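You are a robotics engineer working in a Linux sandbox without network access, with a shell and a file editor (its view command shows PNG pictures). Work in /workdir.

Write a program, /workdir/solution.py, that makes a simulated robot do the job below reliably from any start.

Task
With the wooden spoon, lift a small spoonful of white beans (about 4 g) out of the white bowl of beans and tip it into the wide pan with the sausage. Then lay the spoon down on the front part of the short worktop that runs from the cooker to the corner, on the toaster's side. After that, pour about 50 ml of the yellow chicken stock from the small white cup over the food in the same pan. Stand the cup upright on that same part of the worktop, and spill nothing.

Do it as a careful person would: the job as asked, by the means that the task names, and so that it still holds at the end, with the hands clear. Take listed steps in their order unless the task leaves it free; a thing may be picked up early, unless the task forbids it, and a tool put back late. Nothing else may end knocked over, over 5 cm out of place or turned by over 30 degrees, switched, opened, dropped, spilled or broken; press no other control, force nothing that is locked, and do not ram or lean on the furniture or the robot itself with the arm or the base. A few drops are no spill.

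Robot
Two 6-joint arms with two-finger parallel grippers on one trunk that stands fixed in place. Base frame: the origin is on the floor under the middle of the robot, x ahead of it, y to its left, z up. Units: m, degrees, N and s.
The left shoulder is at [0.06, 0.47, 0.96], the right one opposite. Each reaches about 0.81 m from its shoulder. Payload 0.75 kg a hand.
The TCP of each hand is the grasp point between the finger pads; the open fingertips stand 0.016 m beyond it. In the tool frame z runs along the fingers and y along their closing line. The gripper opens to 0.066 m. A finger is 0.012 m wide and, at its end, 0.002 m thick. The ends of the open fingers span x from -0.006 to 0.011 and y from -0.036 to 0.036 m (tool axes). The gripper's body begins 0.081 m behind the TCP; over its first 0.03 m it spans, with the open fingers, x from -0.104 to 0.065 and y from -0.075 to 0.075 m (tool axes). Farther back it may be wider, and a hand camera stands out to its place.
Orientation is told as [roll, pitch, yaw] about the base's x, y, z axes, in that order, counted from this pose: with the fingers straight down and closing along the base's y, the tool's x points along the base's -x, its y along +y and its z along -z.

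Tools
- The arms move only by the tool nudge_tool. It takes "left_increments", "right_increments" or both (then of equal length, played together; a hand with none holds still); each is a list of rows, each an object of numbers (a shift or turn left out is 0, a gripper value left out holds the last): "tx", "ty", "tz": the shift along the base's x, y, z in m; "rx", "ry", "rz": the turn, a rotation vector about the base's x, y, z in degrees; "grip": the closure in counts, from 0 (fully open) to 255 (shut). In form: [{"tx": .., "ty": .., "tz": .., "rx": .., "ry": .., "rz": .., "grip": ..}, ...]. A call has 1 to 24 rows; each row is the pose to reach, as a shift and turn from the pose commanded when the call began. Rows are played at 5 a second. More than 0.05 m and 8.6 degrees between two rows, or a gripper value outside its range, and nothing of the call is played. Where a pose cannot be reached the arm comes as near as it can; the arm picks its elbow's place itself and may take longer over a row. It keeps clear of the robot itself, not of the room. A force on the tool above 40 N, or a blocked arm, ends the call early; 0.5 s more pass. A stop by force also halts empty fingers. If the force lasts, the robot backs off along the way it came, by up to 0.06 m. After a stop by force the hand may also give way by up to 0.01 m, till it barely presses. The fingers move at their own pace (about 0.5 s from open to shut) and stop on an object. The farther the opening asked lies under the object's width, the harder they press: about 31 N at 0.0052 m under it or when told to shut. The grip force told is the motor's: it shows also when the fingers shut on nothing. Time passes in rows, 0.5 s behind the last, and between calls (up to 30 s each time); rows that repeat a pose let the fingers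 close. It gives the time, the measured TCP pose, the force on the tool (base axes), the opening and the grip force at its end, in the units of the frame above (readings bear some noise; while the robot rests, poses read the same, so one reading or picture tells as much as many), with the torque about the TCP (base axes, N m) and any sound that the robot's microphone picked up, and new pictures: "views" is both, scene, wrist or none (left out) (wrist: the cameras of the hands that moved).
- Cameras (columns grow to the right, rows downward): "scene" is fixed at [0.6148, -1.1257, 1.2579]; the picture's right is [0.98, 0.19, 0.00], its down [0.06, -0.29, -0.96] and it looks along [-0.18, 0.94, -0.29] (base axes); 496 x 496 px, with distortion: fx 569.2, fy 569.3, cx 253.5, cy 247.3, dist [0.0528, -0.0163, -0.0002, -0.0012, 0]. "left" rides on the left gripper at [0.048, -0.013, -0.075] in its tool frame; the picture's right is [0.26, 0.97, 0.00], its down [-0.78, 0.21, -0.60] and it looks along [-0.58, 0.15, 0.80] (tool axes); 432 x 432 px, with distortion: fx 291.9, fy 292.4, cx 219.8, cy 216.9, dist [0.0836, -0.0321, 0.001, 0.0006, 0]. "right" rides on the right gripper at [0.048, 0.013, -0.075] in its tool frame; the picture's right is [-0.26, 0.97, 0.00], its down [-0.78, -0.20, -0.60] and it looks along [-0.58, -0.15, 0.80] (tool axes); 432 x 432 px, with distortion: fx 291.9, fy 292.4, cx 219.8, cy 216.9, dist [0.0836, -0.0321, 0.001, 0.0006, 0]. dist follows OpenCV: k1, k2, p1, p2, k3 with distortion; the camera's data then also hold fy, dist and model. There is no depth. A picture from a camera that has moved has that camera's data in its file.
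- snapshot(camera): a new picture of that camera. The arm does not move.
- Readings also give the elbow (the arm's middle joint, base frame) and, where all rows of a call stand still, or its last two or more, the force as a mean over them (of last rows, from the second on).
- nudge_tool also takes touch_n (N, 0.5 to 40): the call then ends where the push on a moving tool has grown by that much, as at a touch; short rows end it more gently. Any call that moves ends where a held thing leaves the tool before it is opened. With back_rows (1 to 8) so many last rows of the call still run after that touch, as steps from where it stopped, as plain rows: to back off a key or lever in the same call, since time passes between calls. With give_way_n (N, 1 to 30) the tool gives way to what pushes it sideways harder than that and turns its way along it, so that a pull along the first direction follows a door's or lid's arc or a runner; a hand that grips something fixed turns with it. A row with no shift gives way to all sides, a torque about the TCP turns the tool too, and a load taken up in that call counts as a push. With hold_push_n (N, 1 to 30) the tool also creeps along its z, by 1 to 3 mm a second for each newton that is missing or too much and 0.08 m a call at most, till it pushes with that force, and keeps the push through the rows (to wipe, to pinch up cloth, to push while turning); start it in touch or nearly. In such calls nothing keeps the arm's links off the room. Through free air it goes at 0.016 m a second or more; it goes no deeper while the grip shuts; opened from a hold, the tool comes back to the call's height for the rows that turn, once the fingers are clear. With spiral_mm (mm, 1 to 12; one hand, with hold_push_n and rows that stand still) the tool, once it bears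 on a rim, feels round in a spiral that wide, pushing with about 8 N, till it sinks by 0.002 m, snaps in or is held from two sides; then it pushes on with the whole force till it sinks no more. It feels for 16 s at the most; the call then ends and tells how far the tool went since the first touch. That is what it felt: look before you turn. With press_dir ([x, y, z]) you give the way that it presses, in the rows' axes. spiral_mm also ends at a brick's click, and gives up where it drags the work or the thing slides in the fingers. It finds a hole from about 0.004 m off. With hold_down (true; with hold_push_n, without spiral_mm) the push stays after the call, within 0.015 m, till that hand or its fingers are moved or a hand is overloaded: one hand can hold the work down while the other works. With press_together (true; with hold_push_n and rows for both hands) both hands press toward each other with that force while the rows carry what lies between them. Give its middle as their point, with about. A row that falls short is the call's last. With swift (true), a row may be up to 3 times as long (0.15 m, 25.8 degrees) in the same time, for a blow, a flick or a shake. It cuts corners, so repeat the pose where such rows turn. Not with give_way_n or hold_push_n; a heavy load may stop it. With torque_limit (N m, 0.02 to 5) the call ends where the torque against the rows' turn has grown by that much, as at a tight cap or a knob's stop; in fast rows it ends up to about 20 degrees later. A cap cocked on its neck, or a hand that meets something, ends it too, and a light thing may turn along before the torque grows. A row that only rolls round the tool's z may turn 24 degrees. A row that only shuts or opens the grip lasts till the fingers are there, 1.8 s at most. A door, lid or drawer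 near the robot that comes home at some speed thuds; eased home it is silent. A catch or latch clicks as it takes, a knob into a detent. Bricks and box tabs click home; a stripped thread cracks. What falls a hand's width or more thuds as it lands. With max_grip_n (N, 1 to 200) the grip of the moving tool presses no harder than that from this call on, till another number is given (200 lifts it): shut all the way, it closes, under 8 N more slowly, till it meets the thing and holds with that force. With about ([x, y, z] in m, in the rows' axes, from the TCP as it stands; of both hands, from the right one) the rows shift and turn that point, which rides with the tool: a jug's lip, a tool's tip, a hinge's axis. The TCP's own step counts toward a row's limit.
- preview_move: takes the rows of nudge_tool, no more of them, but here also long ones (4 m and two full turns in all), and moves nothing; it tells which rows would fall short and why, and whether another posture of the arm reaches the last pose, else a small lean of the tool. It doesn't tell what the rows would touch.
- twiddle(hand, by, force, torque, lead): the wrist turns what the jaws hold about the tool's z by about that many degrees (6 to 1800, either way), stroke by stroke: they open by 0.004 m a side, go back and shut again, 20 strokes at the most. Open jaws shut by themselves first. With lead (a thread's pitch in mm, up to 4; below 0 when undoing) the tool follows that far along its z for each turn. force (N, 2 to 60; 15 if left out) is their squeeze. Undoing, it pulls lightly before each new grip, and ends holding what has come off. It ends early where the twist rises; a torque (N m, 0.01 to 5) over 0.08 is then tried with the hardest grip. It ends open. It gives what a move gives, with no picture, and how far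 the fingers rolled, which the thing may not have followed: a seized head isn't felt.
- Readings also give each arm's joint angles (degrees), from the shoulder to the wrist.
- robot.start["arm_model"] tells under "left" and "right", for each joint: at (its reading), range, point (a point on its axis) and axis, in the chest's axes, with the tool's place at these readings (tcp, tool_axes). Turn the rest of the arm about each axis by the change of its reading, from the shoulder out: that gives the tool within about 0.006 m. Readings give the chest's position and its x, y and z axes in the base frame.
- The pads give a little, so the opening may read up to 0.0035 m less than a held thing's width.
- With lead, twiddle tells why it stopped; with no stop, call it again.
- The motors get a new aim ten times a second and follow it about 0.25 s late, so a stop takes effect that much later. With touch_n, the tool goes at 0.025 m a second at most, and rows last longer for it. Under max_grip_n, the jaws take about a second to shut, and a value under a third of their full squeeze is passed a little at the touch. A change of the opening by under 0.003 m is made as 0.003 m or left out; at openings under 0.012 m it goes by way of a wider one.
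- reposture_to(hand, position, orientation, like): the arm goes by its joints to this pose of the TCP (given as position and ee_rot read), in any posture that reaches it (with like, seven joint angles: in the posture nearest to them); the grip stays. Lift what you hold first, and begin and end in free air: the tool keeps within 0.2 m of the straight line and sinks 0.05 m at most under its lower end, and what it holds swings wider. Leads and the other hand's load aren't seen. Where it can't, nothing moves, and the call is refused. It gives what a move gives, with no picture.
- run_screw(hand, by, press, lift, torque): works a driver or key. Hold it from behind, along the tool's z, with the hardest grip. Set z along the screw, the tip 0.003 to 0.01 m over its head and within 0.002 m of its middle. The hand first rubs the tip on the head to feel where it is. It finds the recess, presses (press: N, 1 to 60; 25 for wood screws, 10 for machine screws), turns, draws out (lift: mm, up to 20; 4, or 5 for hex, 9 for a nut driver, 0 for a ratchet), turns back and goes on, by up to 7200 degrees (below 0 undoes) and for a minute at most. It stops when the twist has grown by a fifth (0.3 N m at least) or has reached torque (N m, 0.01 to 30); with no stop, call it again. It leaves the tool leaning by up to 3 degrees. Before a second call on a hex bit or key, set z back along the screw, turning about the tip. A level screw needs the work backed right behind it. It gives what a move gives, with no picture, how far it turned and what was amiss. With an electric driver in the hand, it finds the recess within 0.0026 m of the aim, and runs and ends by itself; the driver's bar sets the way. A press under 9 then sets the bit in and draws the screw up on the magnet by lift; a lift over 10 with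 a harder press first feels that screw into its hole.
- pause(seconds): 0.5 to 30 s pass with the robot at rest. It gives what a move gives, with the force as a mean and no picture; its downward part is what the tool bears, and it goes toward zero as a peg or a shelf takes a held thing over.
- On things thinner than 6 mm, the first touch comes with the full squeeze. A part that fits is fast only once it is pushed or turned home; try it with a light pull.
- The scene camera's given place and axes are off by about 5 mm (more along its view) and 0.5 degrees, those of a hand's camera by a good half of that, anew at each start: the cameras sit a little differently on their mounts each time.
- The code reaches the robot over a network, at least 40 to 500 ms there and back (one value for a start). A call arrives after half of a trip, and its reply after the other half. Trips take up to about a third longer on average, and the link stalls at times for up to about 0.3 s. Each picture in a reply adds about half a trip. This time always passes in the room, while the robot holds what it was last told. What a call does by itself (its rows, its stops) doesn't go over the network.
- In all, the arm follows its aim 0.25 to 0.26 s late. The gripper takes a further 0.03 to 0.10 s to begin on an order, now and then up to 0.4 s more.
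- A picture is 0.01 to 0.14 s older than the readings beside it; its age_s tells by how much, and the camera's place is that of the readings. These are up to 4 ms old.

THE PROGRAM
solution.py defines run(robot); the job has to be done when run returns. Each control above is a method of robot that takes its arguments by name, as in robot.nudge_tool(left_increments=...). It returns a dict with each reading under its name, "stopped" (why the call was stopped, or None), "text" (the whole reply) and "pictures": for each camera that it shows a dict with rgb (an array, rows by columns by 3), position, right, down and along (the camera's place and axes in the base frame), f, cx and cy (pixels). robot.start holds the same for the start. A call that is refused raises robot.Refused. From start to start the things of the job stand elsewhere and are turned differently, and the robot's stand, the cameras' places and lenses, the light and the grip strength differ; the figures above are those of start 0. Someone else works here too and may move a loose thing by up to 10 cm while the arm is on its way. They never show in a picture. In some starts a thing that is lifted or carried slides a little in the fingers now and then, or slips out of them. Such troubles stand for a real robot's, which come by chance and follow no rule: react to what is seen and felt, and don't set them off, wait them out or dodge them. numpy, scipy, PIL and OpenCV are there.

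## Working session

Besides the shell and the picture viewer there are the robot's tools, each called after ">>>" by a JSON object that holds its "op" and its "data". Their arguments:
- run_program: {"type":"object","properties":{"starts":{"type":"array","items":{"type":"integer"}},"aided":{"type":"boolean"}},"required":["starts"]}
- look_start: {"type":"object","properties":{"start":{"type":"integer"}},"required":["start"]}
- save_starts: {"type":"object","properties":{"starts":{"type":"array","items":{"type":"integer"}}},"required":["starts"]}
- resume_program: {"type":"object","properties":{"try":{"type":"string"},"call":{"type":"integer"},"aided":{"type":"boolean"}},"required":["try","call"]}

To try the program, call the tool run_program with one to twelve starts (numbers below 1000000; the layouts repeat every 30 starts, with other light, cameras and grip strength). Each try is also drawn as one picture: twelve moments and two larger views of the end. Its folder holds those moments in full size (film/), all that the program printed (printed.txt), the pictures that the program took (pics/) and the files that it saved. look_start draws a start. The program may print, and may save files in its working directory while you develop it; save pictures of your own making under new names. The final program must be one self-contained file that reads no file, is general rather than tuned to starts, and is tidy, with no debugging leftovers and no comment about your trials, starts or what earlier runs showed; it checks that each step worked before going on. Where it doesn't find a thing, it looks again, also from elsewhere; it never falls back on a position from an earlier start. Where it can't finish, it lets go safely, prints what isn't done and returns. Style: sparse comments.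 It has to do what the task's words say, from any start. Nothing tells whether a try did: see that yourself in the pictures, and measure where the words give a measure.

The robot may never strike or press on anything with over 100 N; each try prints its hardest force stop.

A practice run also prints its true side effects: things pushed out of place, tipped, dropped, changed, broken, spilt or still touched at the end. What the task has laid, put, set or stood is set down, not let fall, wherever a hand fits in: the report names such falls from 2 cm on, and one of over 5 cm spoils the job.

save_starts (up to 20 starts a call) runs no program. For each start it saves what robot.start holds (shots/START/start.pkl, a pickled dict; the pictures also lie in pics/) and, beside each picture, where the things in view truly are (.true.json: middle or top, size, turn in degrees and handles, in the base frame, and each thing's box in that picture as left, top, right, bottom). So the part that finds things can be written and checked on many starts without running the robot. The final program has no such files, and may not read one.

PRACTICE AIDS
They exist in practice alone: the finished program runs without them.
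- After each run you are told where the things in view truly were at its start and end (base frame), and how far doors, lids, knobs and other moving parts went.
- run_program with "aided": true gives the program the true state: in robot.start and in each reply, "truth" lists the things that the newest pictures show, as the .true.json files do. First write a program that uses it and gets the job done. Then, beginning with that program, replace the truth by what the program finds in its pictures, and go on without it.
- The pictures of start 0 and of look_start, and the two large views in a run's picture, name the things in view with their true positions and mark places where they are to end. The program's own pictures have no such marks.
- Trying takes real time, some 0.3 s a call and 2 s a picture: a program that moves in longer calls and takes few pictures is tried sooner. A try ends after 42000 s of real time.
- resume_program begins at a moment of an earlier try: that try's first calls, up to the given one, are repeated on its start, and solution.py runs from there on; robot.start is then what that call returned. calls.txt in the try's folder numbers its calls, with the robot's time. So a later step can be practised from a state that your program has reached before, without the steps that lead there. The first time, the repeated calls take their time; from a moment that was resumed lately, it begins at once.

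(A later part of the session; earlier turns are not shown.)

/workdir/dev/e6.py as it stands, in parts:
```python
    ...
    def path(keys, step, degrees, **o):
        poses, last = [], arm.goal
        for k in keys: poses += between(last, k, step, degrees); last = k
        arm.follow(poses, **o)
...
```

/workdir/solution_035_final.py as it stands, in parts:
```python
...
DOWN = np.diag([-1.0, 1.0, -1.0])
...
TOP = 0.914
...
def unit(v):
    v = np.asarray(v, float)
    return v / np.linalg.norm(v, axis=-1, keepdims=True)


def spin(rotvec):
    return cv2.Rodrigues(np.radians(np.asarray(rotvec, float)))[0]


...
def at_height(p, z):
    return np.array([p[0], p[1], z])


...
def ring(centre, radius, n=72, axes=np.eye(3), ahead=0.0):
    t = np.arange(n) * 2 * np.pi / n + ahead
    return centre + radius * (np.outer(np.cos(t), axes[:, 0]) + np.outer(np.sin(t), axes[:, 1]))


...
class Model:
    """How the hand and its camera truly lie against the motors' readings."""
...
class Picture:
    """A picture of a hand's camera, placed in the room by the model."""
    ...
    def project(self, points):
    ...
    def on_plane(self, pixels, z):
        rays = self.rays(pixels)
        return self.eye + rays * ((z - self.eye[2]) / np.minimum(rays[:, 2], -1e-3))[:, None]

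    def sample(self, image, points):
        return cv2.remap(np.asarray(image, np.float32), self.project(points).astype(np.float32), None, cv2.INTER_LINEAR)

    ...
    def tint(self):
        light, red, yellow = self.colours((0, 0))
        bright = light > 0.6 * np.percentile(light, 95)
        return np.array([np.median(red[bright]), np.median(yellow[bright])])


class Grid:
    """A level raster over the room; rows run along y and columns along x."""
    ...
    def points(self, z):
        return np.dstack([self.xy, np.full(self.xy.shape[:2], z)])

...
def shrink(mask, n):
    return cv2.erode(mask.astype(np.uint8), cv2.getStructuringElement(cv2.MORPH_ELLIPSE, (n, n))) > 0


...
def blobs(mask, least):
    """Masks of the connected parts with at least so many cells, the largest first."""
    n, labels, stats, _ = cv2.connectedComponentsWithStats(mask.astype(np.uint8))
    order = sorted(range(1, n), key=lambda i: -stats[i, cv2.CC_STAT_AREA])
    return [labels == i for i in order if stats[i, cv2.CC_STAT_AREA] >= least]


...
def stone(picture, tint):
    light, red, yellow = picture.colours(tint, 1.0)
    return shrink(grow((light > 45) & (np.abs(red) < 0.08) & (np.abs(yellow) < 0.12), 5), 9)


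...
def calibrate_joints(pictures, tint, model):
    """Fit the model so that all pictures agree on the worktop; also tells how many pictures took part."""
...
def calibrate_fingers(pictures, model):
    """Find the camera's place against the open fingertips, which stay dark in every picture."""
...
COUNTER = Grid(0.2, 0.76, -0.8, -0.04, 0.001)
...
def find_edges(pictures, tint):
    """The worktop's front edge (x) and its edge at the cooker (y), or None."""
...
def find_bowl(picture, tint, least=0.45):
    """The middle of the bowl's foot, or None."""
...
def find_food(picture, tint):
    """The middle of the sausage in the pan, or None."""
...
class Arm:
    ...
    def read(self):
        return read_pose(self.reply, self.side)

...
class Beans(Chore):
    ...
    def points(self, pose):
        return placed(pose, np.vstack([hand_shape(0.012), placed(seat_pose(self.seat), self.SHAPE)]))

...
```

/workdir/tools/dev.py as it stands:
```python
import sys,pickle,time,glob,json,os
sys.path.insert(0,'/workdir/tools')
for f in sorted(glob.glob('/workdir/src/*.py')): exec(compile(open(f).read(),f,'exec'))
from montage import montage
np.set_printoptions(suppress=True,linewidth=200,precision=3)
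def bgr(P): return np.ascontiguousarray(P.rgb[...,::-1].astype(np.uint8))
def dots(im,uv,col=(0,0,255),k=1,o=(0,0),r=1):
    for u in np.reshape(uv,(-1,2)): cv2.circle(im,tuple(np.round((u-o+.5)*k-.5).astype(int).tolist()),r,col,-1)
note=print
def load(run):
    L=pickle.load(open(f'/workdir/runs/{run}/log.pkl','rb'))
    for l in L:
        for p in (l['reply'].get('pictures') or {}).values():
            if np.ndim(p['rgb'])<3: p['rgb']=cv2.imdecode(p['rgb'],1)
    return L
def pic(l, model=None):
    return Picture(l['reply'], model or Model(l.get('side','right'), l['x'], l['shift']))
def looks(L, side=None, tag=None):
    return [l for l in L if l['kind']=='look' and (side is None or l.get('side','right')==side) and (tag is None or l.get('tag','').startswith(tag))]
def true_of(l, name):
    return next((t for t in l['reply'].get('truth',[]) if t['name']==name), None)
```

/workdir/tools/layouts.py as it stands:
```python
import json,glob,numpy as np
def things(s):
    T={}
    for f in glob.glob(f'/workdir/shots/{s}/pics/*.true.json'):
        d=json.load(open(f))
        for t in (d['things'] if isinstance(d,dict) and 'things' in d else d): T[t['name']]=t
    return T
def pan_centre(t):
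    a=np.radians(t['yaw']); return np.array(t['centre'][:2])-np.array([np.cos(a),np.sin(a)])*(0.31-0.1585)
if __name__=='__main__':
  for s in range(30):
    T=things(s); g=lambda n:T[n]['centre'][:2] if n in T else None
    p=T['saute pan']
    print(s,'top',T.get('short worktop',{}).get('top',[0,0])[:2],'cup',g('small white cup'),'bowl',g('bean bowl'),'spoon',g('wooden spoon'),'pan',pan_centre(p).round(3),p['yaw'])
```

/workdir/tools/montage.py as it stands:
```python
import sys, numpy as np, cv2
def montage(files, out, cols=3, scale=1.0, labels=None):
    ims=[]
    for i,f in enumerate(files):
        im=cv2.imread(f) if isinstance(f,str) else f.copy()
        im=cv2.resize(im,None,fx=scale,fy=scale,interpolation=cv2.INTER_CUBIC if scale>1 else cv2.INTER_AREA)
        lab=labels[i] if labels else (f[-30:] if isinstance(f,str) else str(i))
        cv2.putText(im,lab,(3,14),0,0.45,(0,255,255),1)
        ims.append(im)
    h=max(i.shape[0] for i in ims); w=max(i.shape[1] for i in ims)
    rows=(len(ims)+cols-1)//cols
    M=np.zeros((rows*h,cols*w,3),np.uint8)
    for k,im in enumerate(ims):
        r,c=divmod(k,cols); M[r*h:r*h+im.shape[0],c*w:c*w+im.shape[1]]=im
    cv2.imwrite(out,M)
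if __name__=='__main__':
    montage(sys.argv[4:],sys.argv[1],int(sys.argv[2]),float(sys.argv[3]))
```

```bash
cd /workdir && cat > tools/replay.py <<'EOF'
exec(open('/workdir/tools/dev.py').read())
from layouts import things
note=lambda *a:None
MOUNT=np.array([0.05,0.0127,-0.0726]),spin([-25.69,-33.35,100.8])
def fake(f,width=0.0659):
    j=json.load(open(f[:-3]+'json')); j['rgb']=cv2.imread(f)[...,::-1].copy()
    R=Rotation.from_matrix(np.array([j['right'],j['down'],j['along']]).T).as_matrix()@MOUNT[1].T; p=np.array(j['position'])-R@MOUNT[0]
    return {'pictures':{'right':j},'right_position':p,'right_ee_rot':Rotation.from_matrix(R@DOWN.T).as_euler('xyz',degrees=True),'right_width':width}
def rights(run): return sorted(glob.glob(f'/workdir/runs/{run}/pics/*_right.png'),key=lambda f:int(os.path.basename(f).split('_')[0]))
def one(run):
    cv2.setNumThreads(1); m=Model('right'); P=[Picture(fake(f),m) for f in rights(run)[:8]]; t=P[0].tint()
    m,n=calibrate_joints(P,t,calibrate_fingers(P,m)); return run,(m.x,m.camera_shift,t)
CAL='/workdir/sets/cal.pkl'; cal=pickle.load(open(CAL,'rb')) if os.path.exists(CAL) else {}
def model(run): return Model('right',*cal[run][:2])
def world(run):
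    s=int(run.split('start')[1])%30; T=things(s); p=T['saute pan']; c=np.array(p['centre']); d=unit((np.array(p['handles'][0])-c)*[1,1,0])
    ph=T['phone']['centre'] if 'phone' in T else [T['short worktop']['top'][0]-0.095,T['short worktop']['top'][1]+1.085]
    return dict(pan=c-d*0.111,front=ph[0]-0.075,side=ph[1]-0.83,T=T)
if __name__=='__main__':
    import multiprocessing as mp
    todo=[os.path.basename(r) for a in sys.argv[1:] for r in sorted(glob.glob(f'/workdir/runs/{a}*')) if os.path.basename(r) not in cal]
    with mp.Pool(2) as pool: cal.update(pool.map(one,todo,1))
    pickle.dump(cal,open(CAL,'wb'))
EOF
time OMP_NUM_THREADS=1 python3 tools/replay.py 030 031 032 035 037 && cat > /tmp/ev.py <<'EOF'
__name__='x'
exec(open('/workdir/tools/replay.py').read())
for run in cal:
    m=model(run); t=cal[run][2]; W=world(run); fs=rights(run)
    P=[Picture(fake(f),m) for f in fs[:8]]; e=np.array(find_edges(P,t))-[W['front'],W['side']]
    bowl=next(b for b in (find_bowl(p,t) for p in P) if b is not None); off=(bowl-W['T']['bean bowl']['centre'])[:2]
    pans=[f for f in fs if np.linalg.norm(np.array(json.load(open(f[:-3]+'json'))['position'])-[0.26,-0.113,1.215])<0.03][:2]
    found=[find_food(Picture(fake(f),m),t) for f in pans]
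    mm=lambda v:np.round(v*1000).astype(int).tolist()
    print(run[:3]+run[9:],'off',mm(off),'edges',mm(e-off),'pan',[p if p is None else mm((p-W['pan'])[:2]-off) for p in found])
EOF
OMP_NUM_THREADS=1 python3 /tmp/ev.py
```

```text
030120 off [-2, -7] edges [-7, 13] pan [[0, -1], [-2, -3]]
030121 off [-7, 8] edges [4, -4] pan [[-6, -23], [-10, -18]]
030122 off [-2, 3] edges [-2, -1] pan [[-9, -14], [-9, -15]]
030135 off [-4, 1] edges [3, -3] pan [[-17, -5], [-17, -4]]
030136 off [-2, 9] edges [-1, -4] pan [[3, -7], [-3, -2]]
030143 off [2, 1] edges [-2, -1] pan [[1, 0]]
030145 off [4, 7] edges [-1, -5] pan [[-8, -6], [-5, -4]]
030148 off [6, -10] edges [-2, 1] pan [[4, -10], [4, -12]]
031123 off [-4, -19] edges [-3, 2] pan [[10, -3], [9, -3]]
031124 off [-2, -13] edges [-1, 1] pan [[8, -15], [8, -16]]
031125 off [-5, -1] edges [3, -2] pan [[15, -6], [0, -18]]
031126 off [-12, 7] edges [2, -3] pan [[9, -3], [11, -3]]
031127 off [-8, -5] edges [4, -2] pan [[7, -18], [3, -20]]
031128 off [0, -2] edges [0, 1] pan [[-14, -13], [-23, -17]]
031129 off [-1, 7] edges [1, -1] pan [[6, -2], [3, -9]]
031130 off [-7, -2] edges [-8, -4] pan [[-6, -13], [-7, -11]]
031131 off [-12, 11] edges [2, 31] pan [[-16, -7], [-14, -7]]
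031132 off [0, -13] edges [2, 1] pan [[12, 1], [12, 0]]
031133 off [-6, -4] edges [1, -1] pan [[-1, -8], [3, -15]]
031143 off [2, 2] edges [-2, -2] pan [[-3, 0], [1, 0]]
032124 off [-2, -13] edges [-1, 1] pan [[9, -16], [9, -16]]
032132 off [0, -14] edges [2, 2] pan [[16, 2], [12, 1]]
032134 off [9, 1] edges [0, 0] pan [[-8, -5], [-9, -5]]
032137 off [2, -1] edges [2, -1] pan [[10, -16], [15, -13]]
032138 off [5, -2] edges [-1, -2] pan [[-5, -11], [-4, -10]]
032139 off [-5, 7] edges [-1, -5] pan [[-7, -6], [-4, -13]]
032140 off [-1, 2] edges [-2, -4] pan [[-8, -18], [-3, -2]]
032141 off [-4, 16] edges [-1, -5] pan [[-3, -7], [-1, -5]]
032142 off [-1, -15] edges [-2, -3] pan [[3, -11], [-11, -14]]
032144 off [1, -1] edges [-1, -1] pan [[-5, 9], [-6, 9]]
032146 off [-5, 3] edges [4, -4] pan [[-9, -14], [-27, -23]]
032147 off [0, 2] edges [-1, -4] pan [[-2, -17], [-7, -11]]
035149 off [-3, -4] edges [1, -2] pan [[-3, -9], [-4, -13]]
035150 off [-2, -7] edges [0, 0] pan [[9, 0], [3, -3]]
035151 off [-4, 7] edges [-1, -3] pan [[-11, -16], [-11, -11]]
035152 off [-2, 2] edges [-4, 0] pan [[-9, -17], [-11, -20]]
035153 off [-6, -18] edges [3, 0] pan [[14, -3], [7, -3]]
035154 off [-2, -13] edges [1, 2] pan [[5, -13], [7, -13]]
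035155 off [-6, 0] edges [4, -4] pan [[-5, -8], [-4, -11]]
035156 off [-11, 7] edges [1, -4] pan [[5, -6], [4, -10]]
035157 off [-8, -6] edges [3, -1] pan [[-2, -9], [-2, -14]]
035158 off [1, -2] edges [-1, 3] pan [[-23, -15], [-23, -19]]
035159 off [-3, 8] edges [4, -5] pan [[-12, -12], [-13, -13]]
035160 off [-6, -2] edges [-7, -4] pan [[-13, -6], [-12, -6]]
037161 off [-12, 12] edges [1, 33] pan [[-18, -14], [-18, -21]]
037162 off [0, -14] edges [-1, 1] pan [[14, 1], [14, 1]]
037163 off [-7, -4] edges [2, -1] pan [[-1, -18], [-2, -18]]
037164 off [12, 0] edges [-3, 2] pan [[-13, -5], [-14, -5]]
037165 off [-4, 0] edges [0, -1] pan [[-11, 4], [-15, 2]]
037166 off [-1, 11] edges [-1, -5] pan [[-1, -6], [-7, -5]]
037167 off [0, -1] edges [2, -3] pan [[12, -24], [7, -23]]
037168 off [4, -2] edges [1, -3] pan [[-1, -9], [10, -13]]
037169 off [-6, 8] edges [-2, -6] pan [[0, -14], [6, -14]]
037170 off [0, 1] edges [-4, -3] pan [[-3, 0], [-14, -11]]
037171 off [-5, 16] edges [2, -4] pan [[0, -4], [-2, -6]]
037172 off [-2, -14] edges [4, -4] pan [[-6, -16], None]
real	1m56.735s
user	3m36.303s
sys	0m12.253s
```

```bash
cd /workdir && cat > /tmp/ev2.py <<'EOF'
__name__='x'
exec(open('/workdir/tools/replay.py').read())
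S=[]
for run in cal:
    m=model(run); t=cal[run][2]; W=world(run); fs=rights(run)
    P=[Picture(fake(f),m) for f in fs[:8]]
    bowl=next(b for b in (find_bowl(p,t) for p in P) if b is not None); off=(bowl-W['T']['bean bowl']['centre'])*[1,1,0]
    pans=[f for f in fs if np.linalg.norm(np.array(json.load(open(f[:-3]+'json'))['position'])-[0.26,-0.113,1.215])<0.03][:2]
    S.append(dict(run=run,off=off,pan=W['pan']+off,front=W['front']+off[0],side=W['side']+off[1],pans=pans,survey=fs[:8]))
    seen = np.max([picture.sample(stone(picture, t), COUNTER.points(TOP)) for picture in P], 0) > 0.9
    S[-1]['seen']=seen
pickle.dump(S,open('/workdir/sets/pans.pkl','wb'))
ims=[];lab=[]
for s in S[-24:]:
    P=Picture(fake(s['pans'][-1]),model(s['run'])); im=bgr(P); dots(im,P.project(ring(at_height(s['pan'],0.99),0.157,24))); ims.append(im[:300]); lab.append(s['run'][9:])
montage(ims[::2],'/workdir/view/a.png',4,0.8,lab[::2])
for s in S[:1]+S[-24:]:
    top=blobs(shrink(s['seen'], 21), 20000)[0]; x,y=COUNTER.xy[top].T
    print(s['run'][9:],[int(max(-99,(y[np.abs(x-s['front']-d)<0.01].max(initial=-1)-s['side'])*1000)) for d in np.arange(0.02,0.28,0.02)])
EOF
OMP_NUM_THREADS=1 python3 /tmp/ev2.py
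```

```text
120 [-8, 2, 27, 25, -8, -9, -9, -9, -10, -10, -10, -10, -10]
149 [-12, -9, -12, -12, -12, -12, -13, -36, -8, 32, 73, 90, 84]
150 [-9, -10, -10, -10, -10, -9, -9, -11, -11, -11, -11, -11, -11]
151 [-14, -13, -13, -13, -13, -13, -13, -12, -12, -6, 1, -5, -11]
152 [-10, -10, -10, -10, -10, -10, -9, -9, -9, -9, -9, -8, -9]
153 [-6, -6, -7, -8, -8, -9, -9, -10, -10, -11, -11, -12, -12]
154 [-7, -7, -7, -8, -8, -8, -8, -8, -7, -9, -9, -9, -11]
155 [-11, -12, -12, -12, -12, -13, -13, -12, -13, -13, -13, -13, -13]
156 [-12, -12, -14, -14, -14, -14, -14, -13, -14, -13, -13, 4, 7]
157 [-1, -9, -11, -11, -11, -11, -12, -12, -12, -12, -12, -12, -13]
158 [-9, -10, -9, -8, -10, -10, -10, -9, 22, 21, -10, -11, -11]
159 [-15, -15, -15, -15, -15, -15, -14, -14, -14, -14, -14, -14, -14]
160 [-12, -12, -12, -12, -13, -12, -13, -13, -13, -40, -15, 12, 44]
161 [-9, -12, -15, -15, -15, -15, -15, -3, 58, 61, -13, -13, -13]
162 [-6, -6, -7, -7, -8, -9, -9, -9, -10, -11, -11, -11, -12]
163 [-9, -9, -9, -10, -10, -10, -9, -10, -11, -11, -11, -11, -11]
164 [-10, -9, -9, -9, -9, -9, -9, -9, -9, -9, -9, -12, -12]
165 [-11, -11, -11, -11, -11, -11, -12, -12, -12, -12, -12, -11, -12]
166 [-15, -15, -14, -14, -14, -14, -14, -13, -13, -13, -12, -12, -12]
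167 [-13, -13, -13, -13, -13, -13, -13, -13, -13, -13, -14, -13, -14]
168 [-12, -12, -12, -12, -12, -12, -13, -13, -13, -13, -13, -13, -13]
169 [-16, -16, -16, -16, -15, -15, -15, -15, -15, -14, -14, -14, -14]
170 [-12, -13, -12, -12, -12, -13, -13, -13, -13, -13, -12, -11, -11]
171 [-10, -14, -14, -15, -14, -15, -14, -13, -13, -12, -12, -11, -11]
172 [-99, -99, -99, -43, -9, -10, -11, -11, -11, -12, -12, -12, -12]
```

View /workdir/view/a.png

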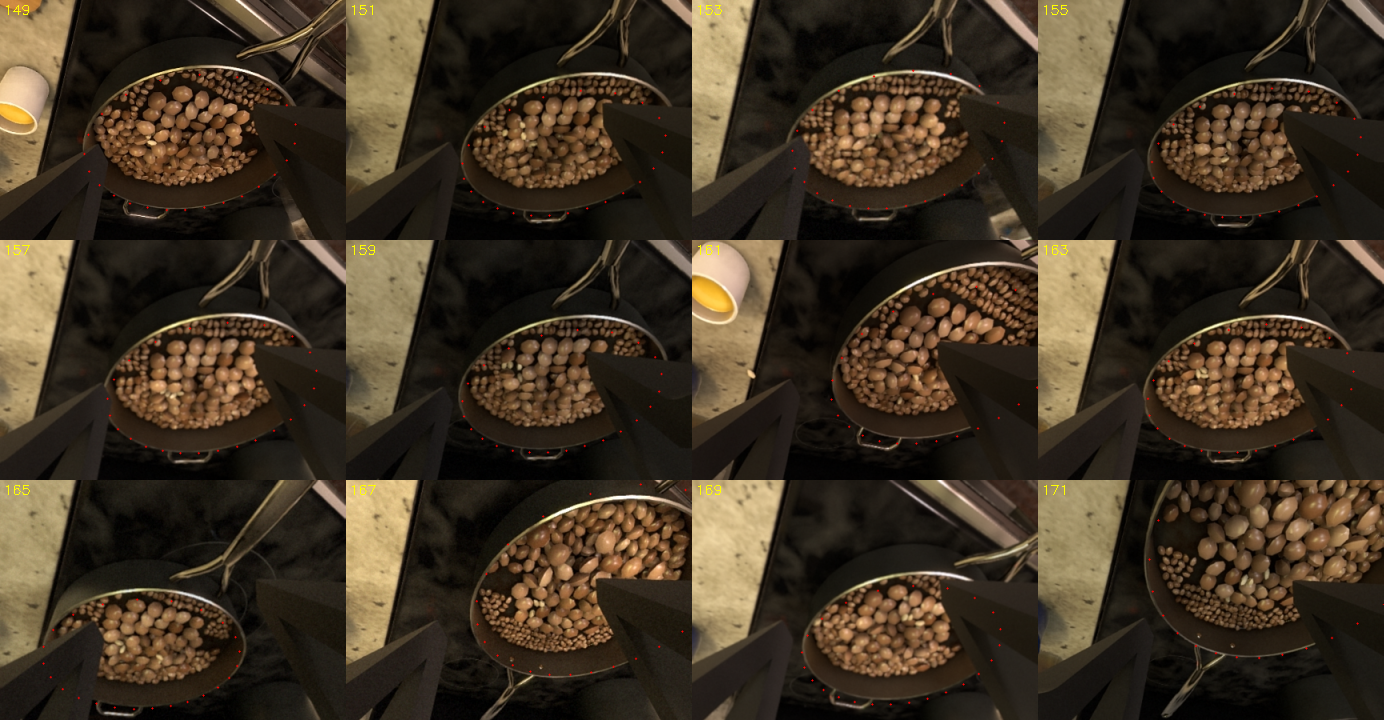

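```bash
cd /workdir && cat > /tmp/b1.py <<'EOF'
__name__='x'
exec(open('/workdir/tools/replay.py').read())
run='037_start161'; S=[s for s in pickle.load(open('/workdir/sets/pans.pkl','rb')) if s['run']==run][0]
P=Picture(fake(S['pans'][1]),model(run)); bean=P.on_plane([[74,167]],TOP)[0]; print(bean-S['off'])
fs=S['pans'][:1]+sorted(glob.glob(f'/workdir/runs/{run}/pics/*_left.png'))[1:]+S['pans'][1:]
fs=[f for f in fs if 'right' in f or json.load(open(f[:-3]+'json'))['down'][2]<0.2]
montage([cv2.imread(f)[:260] for f in fs],'/workdir/view/a.png',3,1.0,[os.path.basename(f) for f in fs])
EOF
python3 /tmp/b1.py
```

```text
[ 0.607 -0.134  0.914]
```

View /workdir/view/a.png

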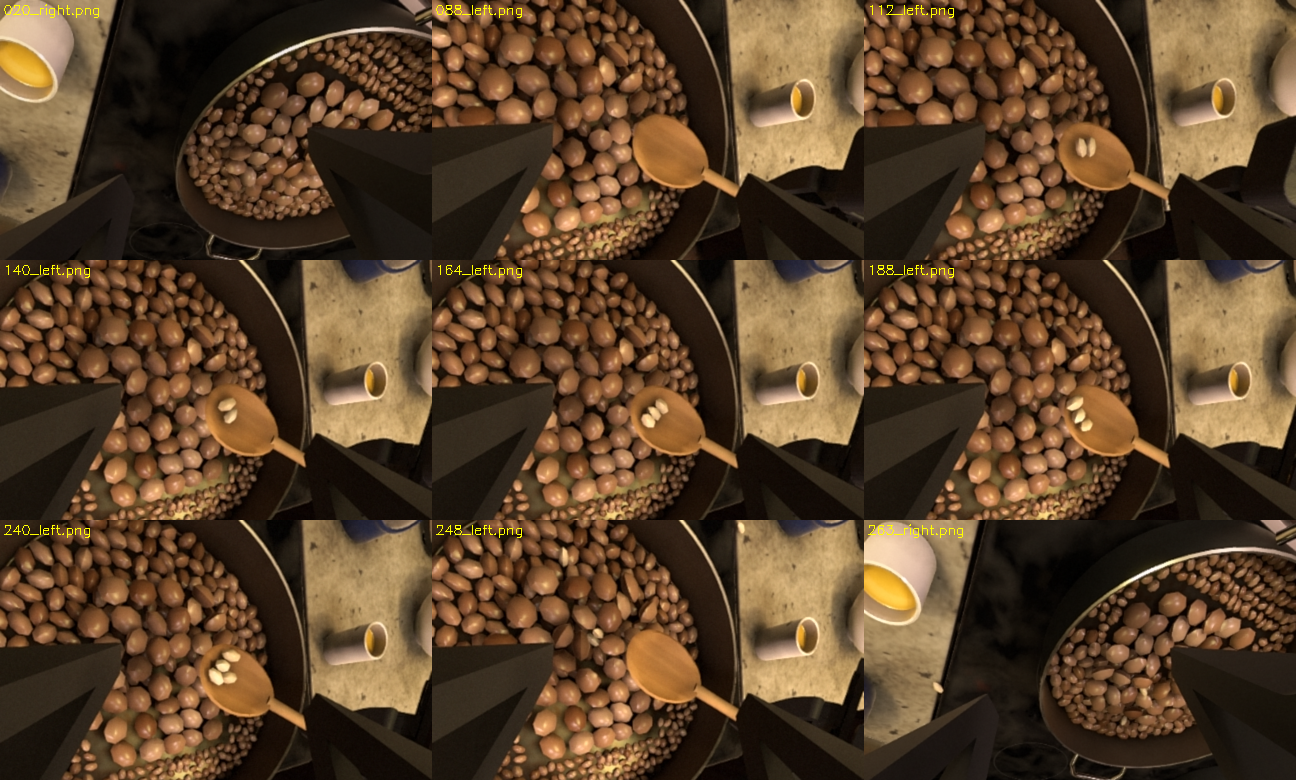

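```bash
cd /workdir && cat > /tmp/b2.py <<'EOF'
__name__='x'
exec(open('/workdir/tools/replay.py').read())
S=pickle.load(open('/workdir/sets/pans.pkl','rb')); S=[s for s in S[:-24]+S[-23::2] if len(s['pans'])>1]
for name,part in (('a',S[:22]),('b',S[22:])):
    montage([cv2.imread(s['pans'][1])[:330] for s in part],f'/workdir/view/{name}.png',6,0.6,[s['run'][9:] for s in part])
EOF
python3 /tmp/b2.py
```

```text
(no output)
```

View /workdir/view/a.png

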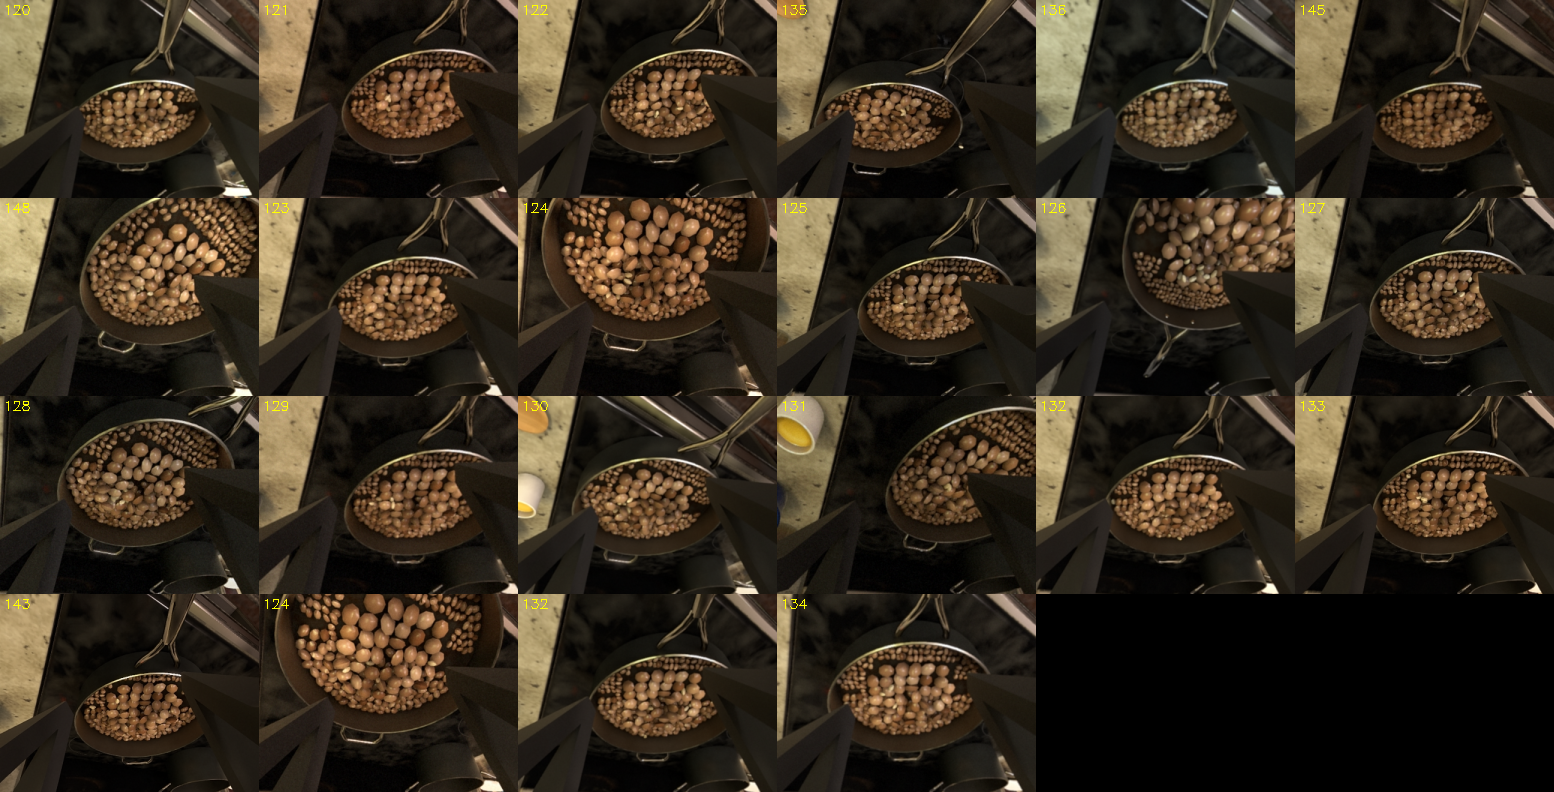

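View /workdir/view/b.png

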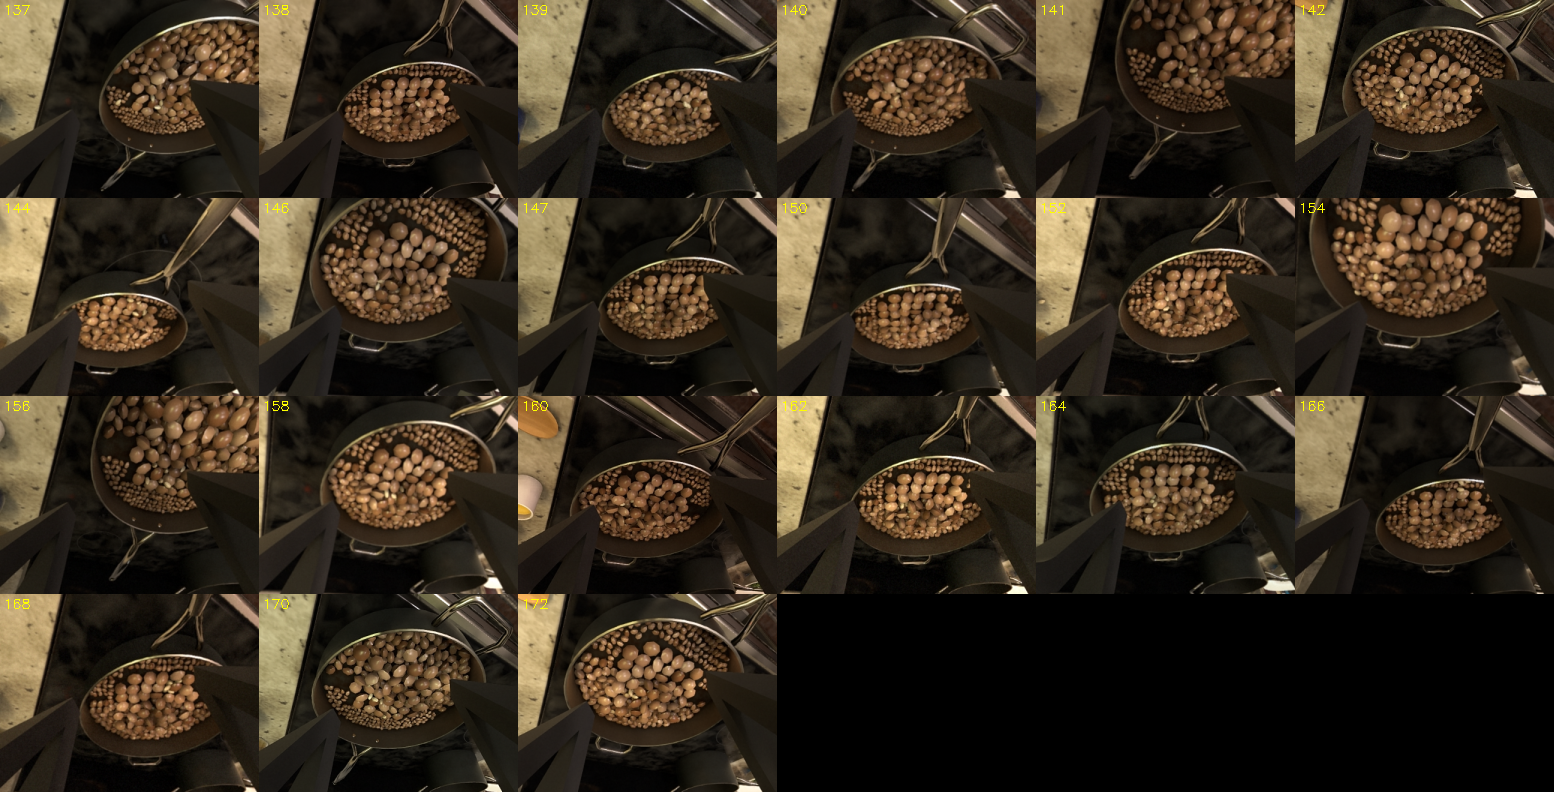

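```bash
cd /workdir && cat > tools/fooddiff.py <<'EOF'
import sys,glob,cv2,json,numpy as np,os
sys.path.insert(0,'/workdir/tools')
from montage import montage
ims=[];lab=[]
mode=sys.argv[1]
for run in [r for a in sys.argv[2:] for r in sorted(glob.glob(f'/workdir/runs/{a}*'))]:
    fs=sorted(glob.glob(run+'/pics/*_left.png'),key=lambda f:int(os.path.basename(f).split('_')[0]))[1:]
    over=[f for f in fs if json.load(open(f[:-3]+'json'))['down'][2]<0.2]
    a,b=[cv2.imread(f) for f in over[-2:]]
    sift=cv2.SIFT_create(); (ka,da),(kb,db)=[sift.detectAndCompute(i[:130,:260],None) for i in (a,b)]
    m=[x for x,y in cv2.BFMatcher().knnMatch(da,db,k=2) if x.distance<0.7*y.distance]
    H,_=cv2.estimateAffine2D(np.float32([ka[x.queryIdx].pt for x in m]),np.float32([kb[x.trainIdx].pt for x in m]),ransacReprojThreshold=1)
    a=cv2.warpAffine(a,H,(432,432)); d=np.clip(cv2.absdiff(a,b).astype(int)*3,0,255).astype(np.uint8)
    k=255/np.percentile(b,99.5); a,b=[np.clip(i*k,0,255).astype(np.uint8) for i in (a,b)]
    part=[a,b,d] if mode=='a' else [d]
    ims+=[i[:220,:280] for i in part]; lab+=[os.path.basename(run)[9:]]*len(part)
montage(ims,'/workdir/view/a.png',3 if mode=='a' else 6,1.5 if mode=='a' else 0.8,lab)
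EOF
python3 tools/fooddiff.py a 037_start161 035_start152 030_start135; grep -h "] TIP " runs/03[012]*/notes.txt | sed 's/.*TIP//' | sort | uniq -c | sort -rn | head -20
```

```text
      4  [0.0, 30.0, 1.0, 0.0, 0.99]
      3  [40.0, 15.0, 1.0, 0.0, 1.01]
      3  [20.0, 30.0, 1.0, 0.0, 0.99]
      3  [20.0, 15.0, 1.0, 0.0, 1.01]
      2  [40.0, 15.0, -1.0, 0.06, 1.01]
      2  [40.0, 15.0, -1.0, 0.01, 1.02]
      2  [20.0, 15.0, 1.0, 0.05, 1.01]
      2  [20.0, 15.0, 1.0, 0.04, 1.01]
      2  [0.0, 30.0, 1.0, 0.01, 0.99]
      1  [40.0, 30.0, 1.0, 0.01, 0.99]
      1  [40.0, 30.0, 1.0, 0.0, 0.99]
      1  [40.0, 15.0, 1.0, 0.01, 1.01]
      1  [40.0, 15.0, -1.0, 0.07, 1.01]
      1  [40.0, 15.0, -1.0, 0.05, 1.01]
      1  [40.0, 15.0, -1.0, 0.01, 1.01]
      1  [40.0, 15.0, -1.0, 0.0, 1.01]
      1  [0.0, 0.0, 1.0, 0.08, 1.02]
```

View /workdir/view/a.png

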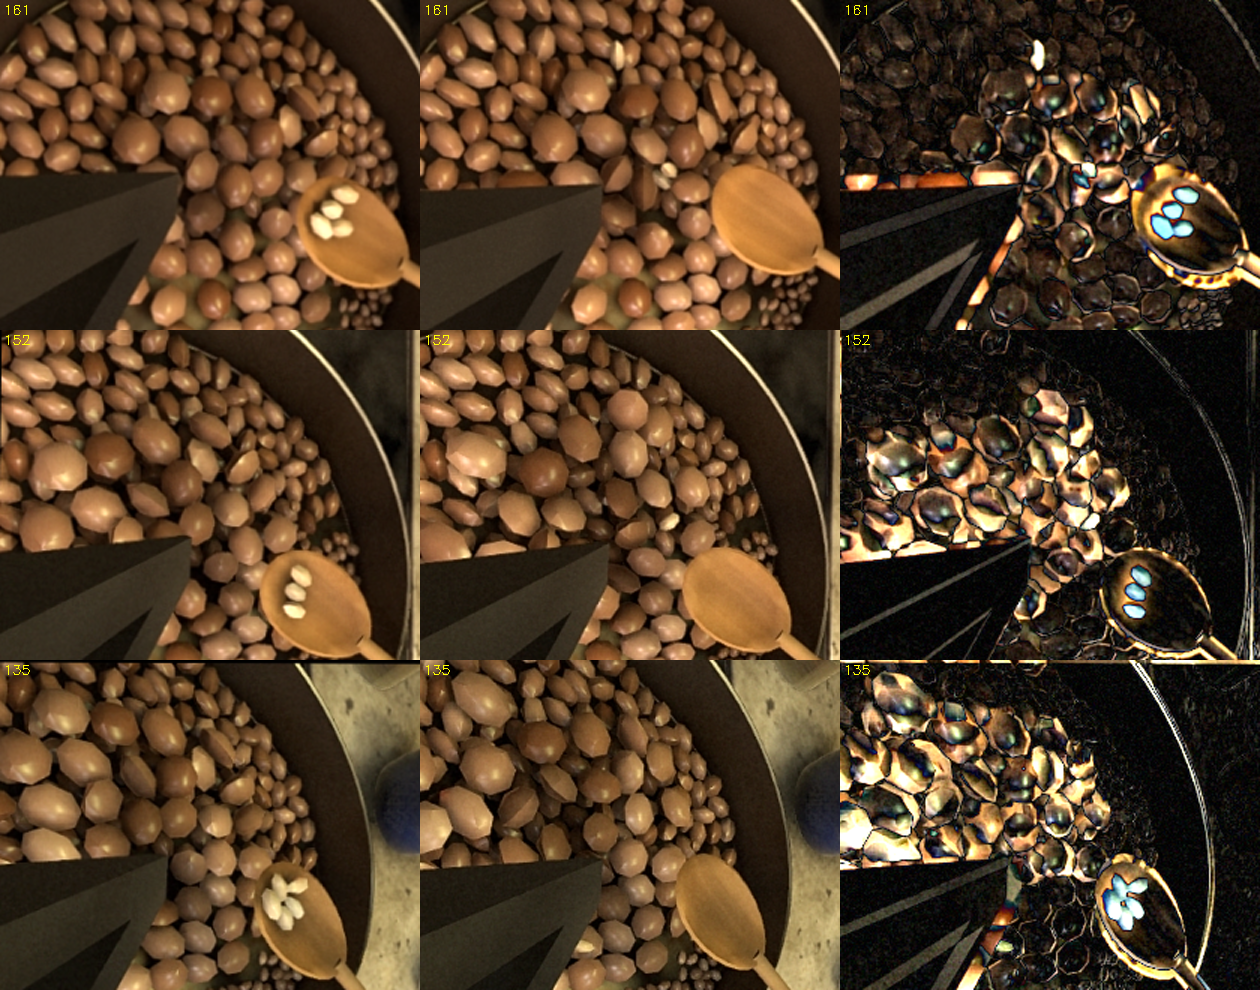

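```bash
cd /workdir && python3 tools/fooddiff.py d 031 032; for r in runs/03[012]*; do echo -n "${r: -3} $(grep -h '] TIP ' $r/notes.txt | sed 's/.*TIP//; s/\.0,/,/g')  "; done; cat > /tmp/h.py <<'EOF'
__name__='x'
exec(open('/workdir/tools/replay.py').read())
S=pickle.load(open('/workdir/sets/pans.pkl','rb')); ims=[];lab=[]
for s in [s for s in S if s['run'][9:] in ('154','158','171','172')]:
    m=model(s['run']); Ps=[Picture(fake(f),m) for f in (s['survey'][7],s['pans'][0])]
    G=Grid(-.17,.17,-.17,.17,0.001); zs=np.arange(0.915,1.01,0.002); C=[]
    for z in zs:
        a,b=[P.sample(np.log(P.rgb.mean(2)+10),G.points(z)+at_height(s['pan'],0)) for P in Ps]
        a,b=[v-cv2.GaussianBlur(v,(0,0),8) for v in (a,b)]; g=lambda v:cv2.GaussianBlur(v,(0,0),10)
        C.append(g(a*b)/np.sqrt(g(a*a)*g(b*b)+1e-6))
    C=np.array(C); h=zs[C.argmax(0)]; ok=C.max(0)>0.55; r=np.linalg.norm(G.xy,axis=2)
    print('\n',s['run'],[np.percentile(h[ok&(r>=a)&(r<a+.03)],[50,95]).round(3).tolist() for a in (0,.03,.06,.09) if (ok&(r>=a)&(r<a+.03)).any()])
    im=cv2.applyColorMap(((h-0.915)/0.095*255).astype(np.uint8),cv2.COLORMAP_JET); im[~ok]=0
    ims+=[np.ascontiguousarray(Ps[1].sample(Ps[1].rgb,G.points(0.96)+at_height(s['pan'],0))[...,::-1]).astype(np.uint8),im]; lab+=[s['run'][9:],'blue .915 .. red 1.01']
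montage(ims,'/workdir/view/b.png',4,0.9,lab)
EOF
python3 /tmp/h.py
```

```text
120  [40, 15, -1, 0.05, 1.01]  121  [20, 15, 1, 0.04, 1.01]  122  [20, 15, 1, 0, 1.01]  135  [40, 15, -1, 0.01, 1.02]  136  [40, 15, -1, 0.07, 1.01]  143   145  [40, 15, -1, 0.06, 1.01]  148  [0, 30, 1, 0.01, 0.99]  123  [40, 15, 1, 0, 1.01]  124  [0, 30, 1, 0, 0.99]  125  [20, 15, 1, 0.04, 1.01]  126  [0, 30, 1, 0, 0.99]  127  [40, 15, -1, 0.01, 1.02]  128  [20, 30, 1, 0, 0.99]  129  [20, 15, 1, 0.05, 1.01]  130  [40, 15, 1, 0, 1.01]  131  [40, 30, 1, 0, 0.99]  132  [40, 30, 1, 0.01, 0.99]  133  [20, 15, 1, 0.05, 1.01]  143  [0, 0, 1, 0.08, 1.02]  124  [0, 30, 1, 0, 0.99]  132  [40, 15, -1, 0, 1.01]  134  [20, 15, 1, 0, 1.01]  137  [20, 15, 1, 0, 1.01]  138  [40, 15, 1, 0, 1.01]  139  [40, 15, -1, 0.01, 1.01]  140  [20, 30, 1, 0, 0.99]  141  [0, 30, 1, 0, 0.99]  142  [20, 30, 1, 0, 0.99]  144  [40, 15, -1, 0.06, 1.01]  146  [0, 30, 1, 0.01, 0.99]  147  [40, 15, 1, 0.01, 1.01]  
 035_start154 [[0.941, 0.947], [0.945, 0.947], [0.943, 0.949], [0.935, 0.945]]

 035_start158 [[0.943, 0.947], [0.943, 0.947], [0.939, 0.971], [0.933, 1.003]]

 037_start171 [[0.945, 0.947], [0.939, 0.947], [0.935, 0.945], [0.933, 1.009]]

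 037_start172 [[0.941, 0.949], [0.943, 0.951], [0.941, 0.949], [0.935, 1.007]]
```

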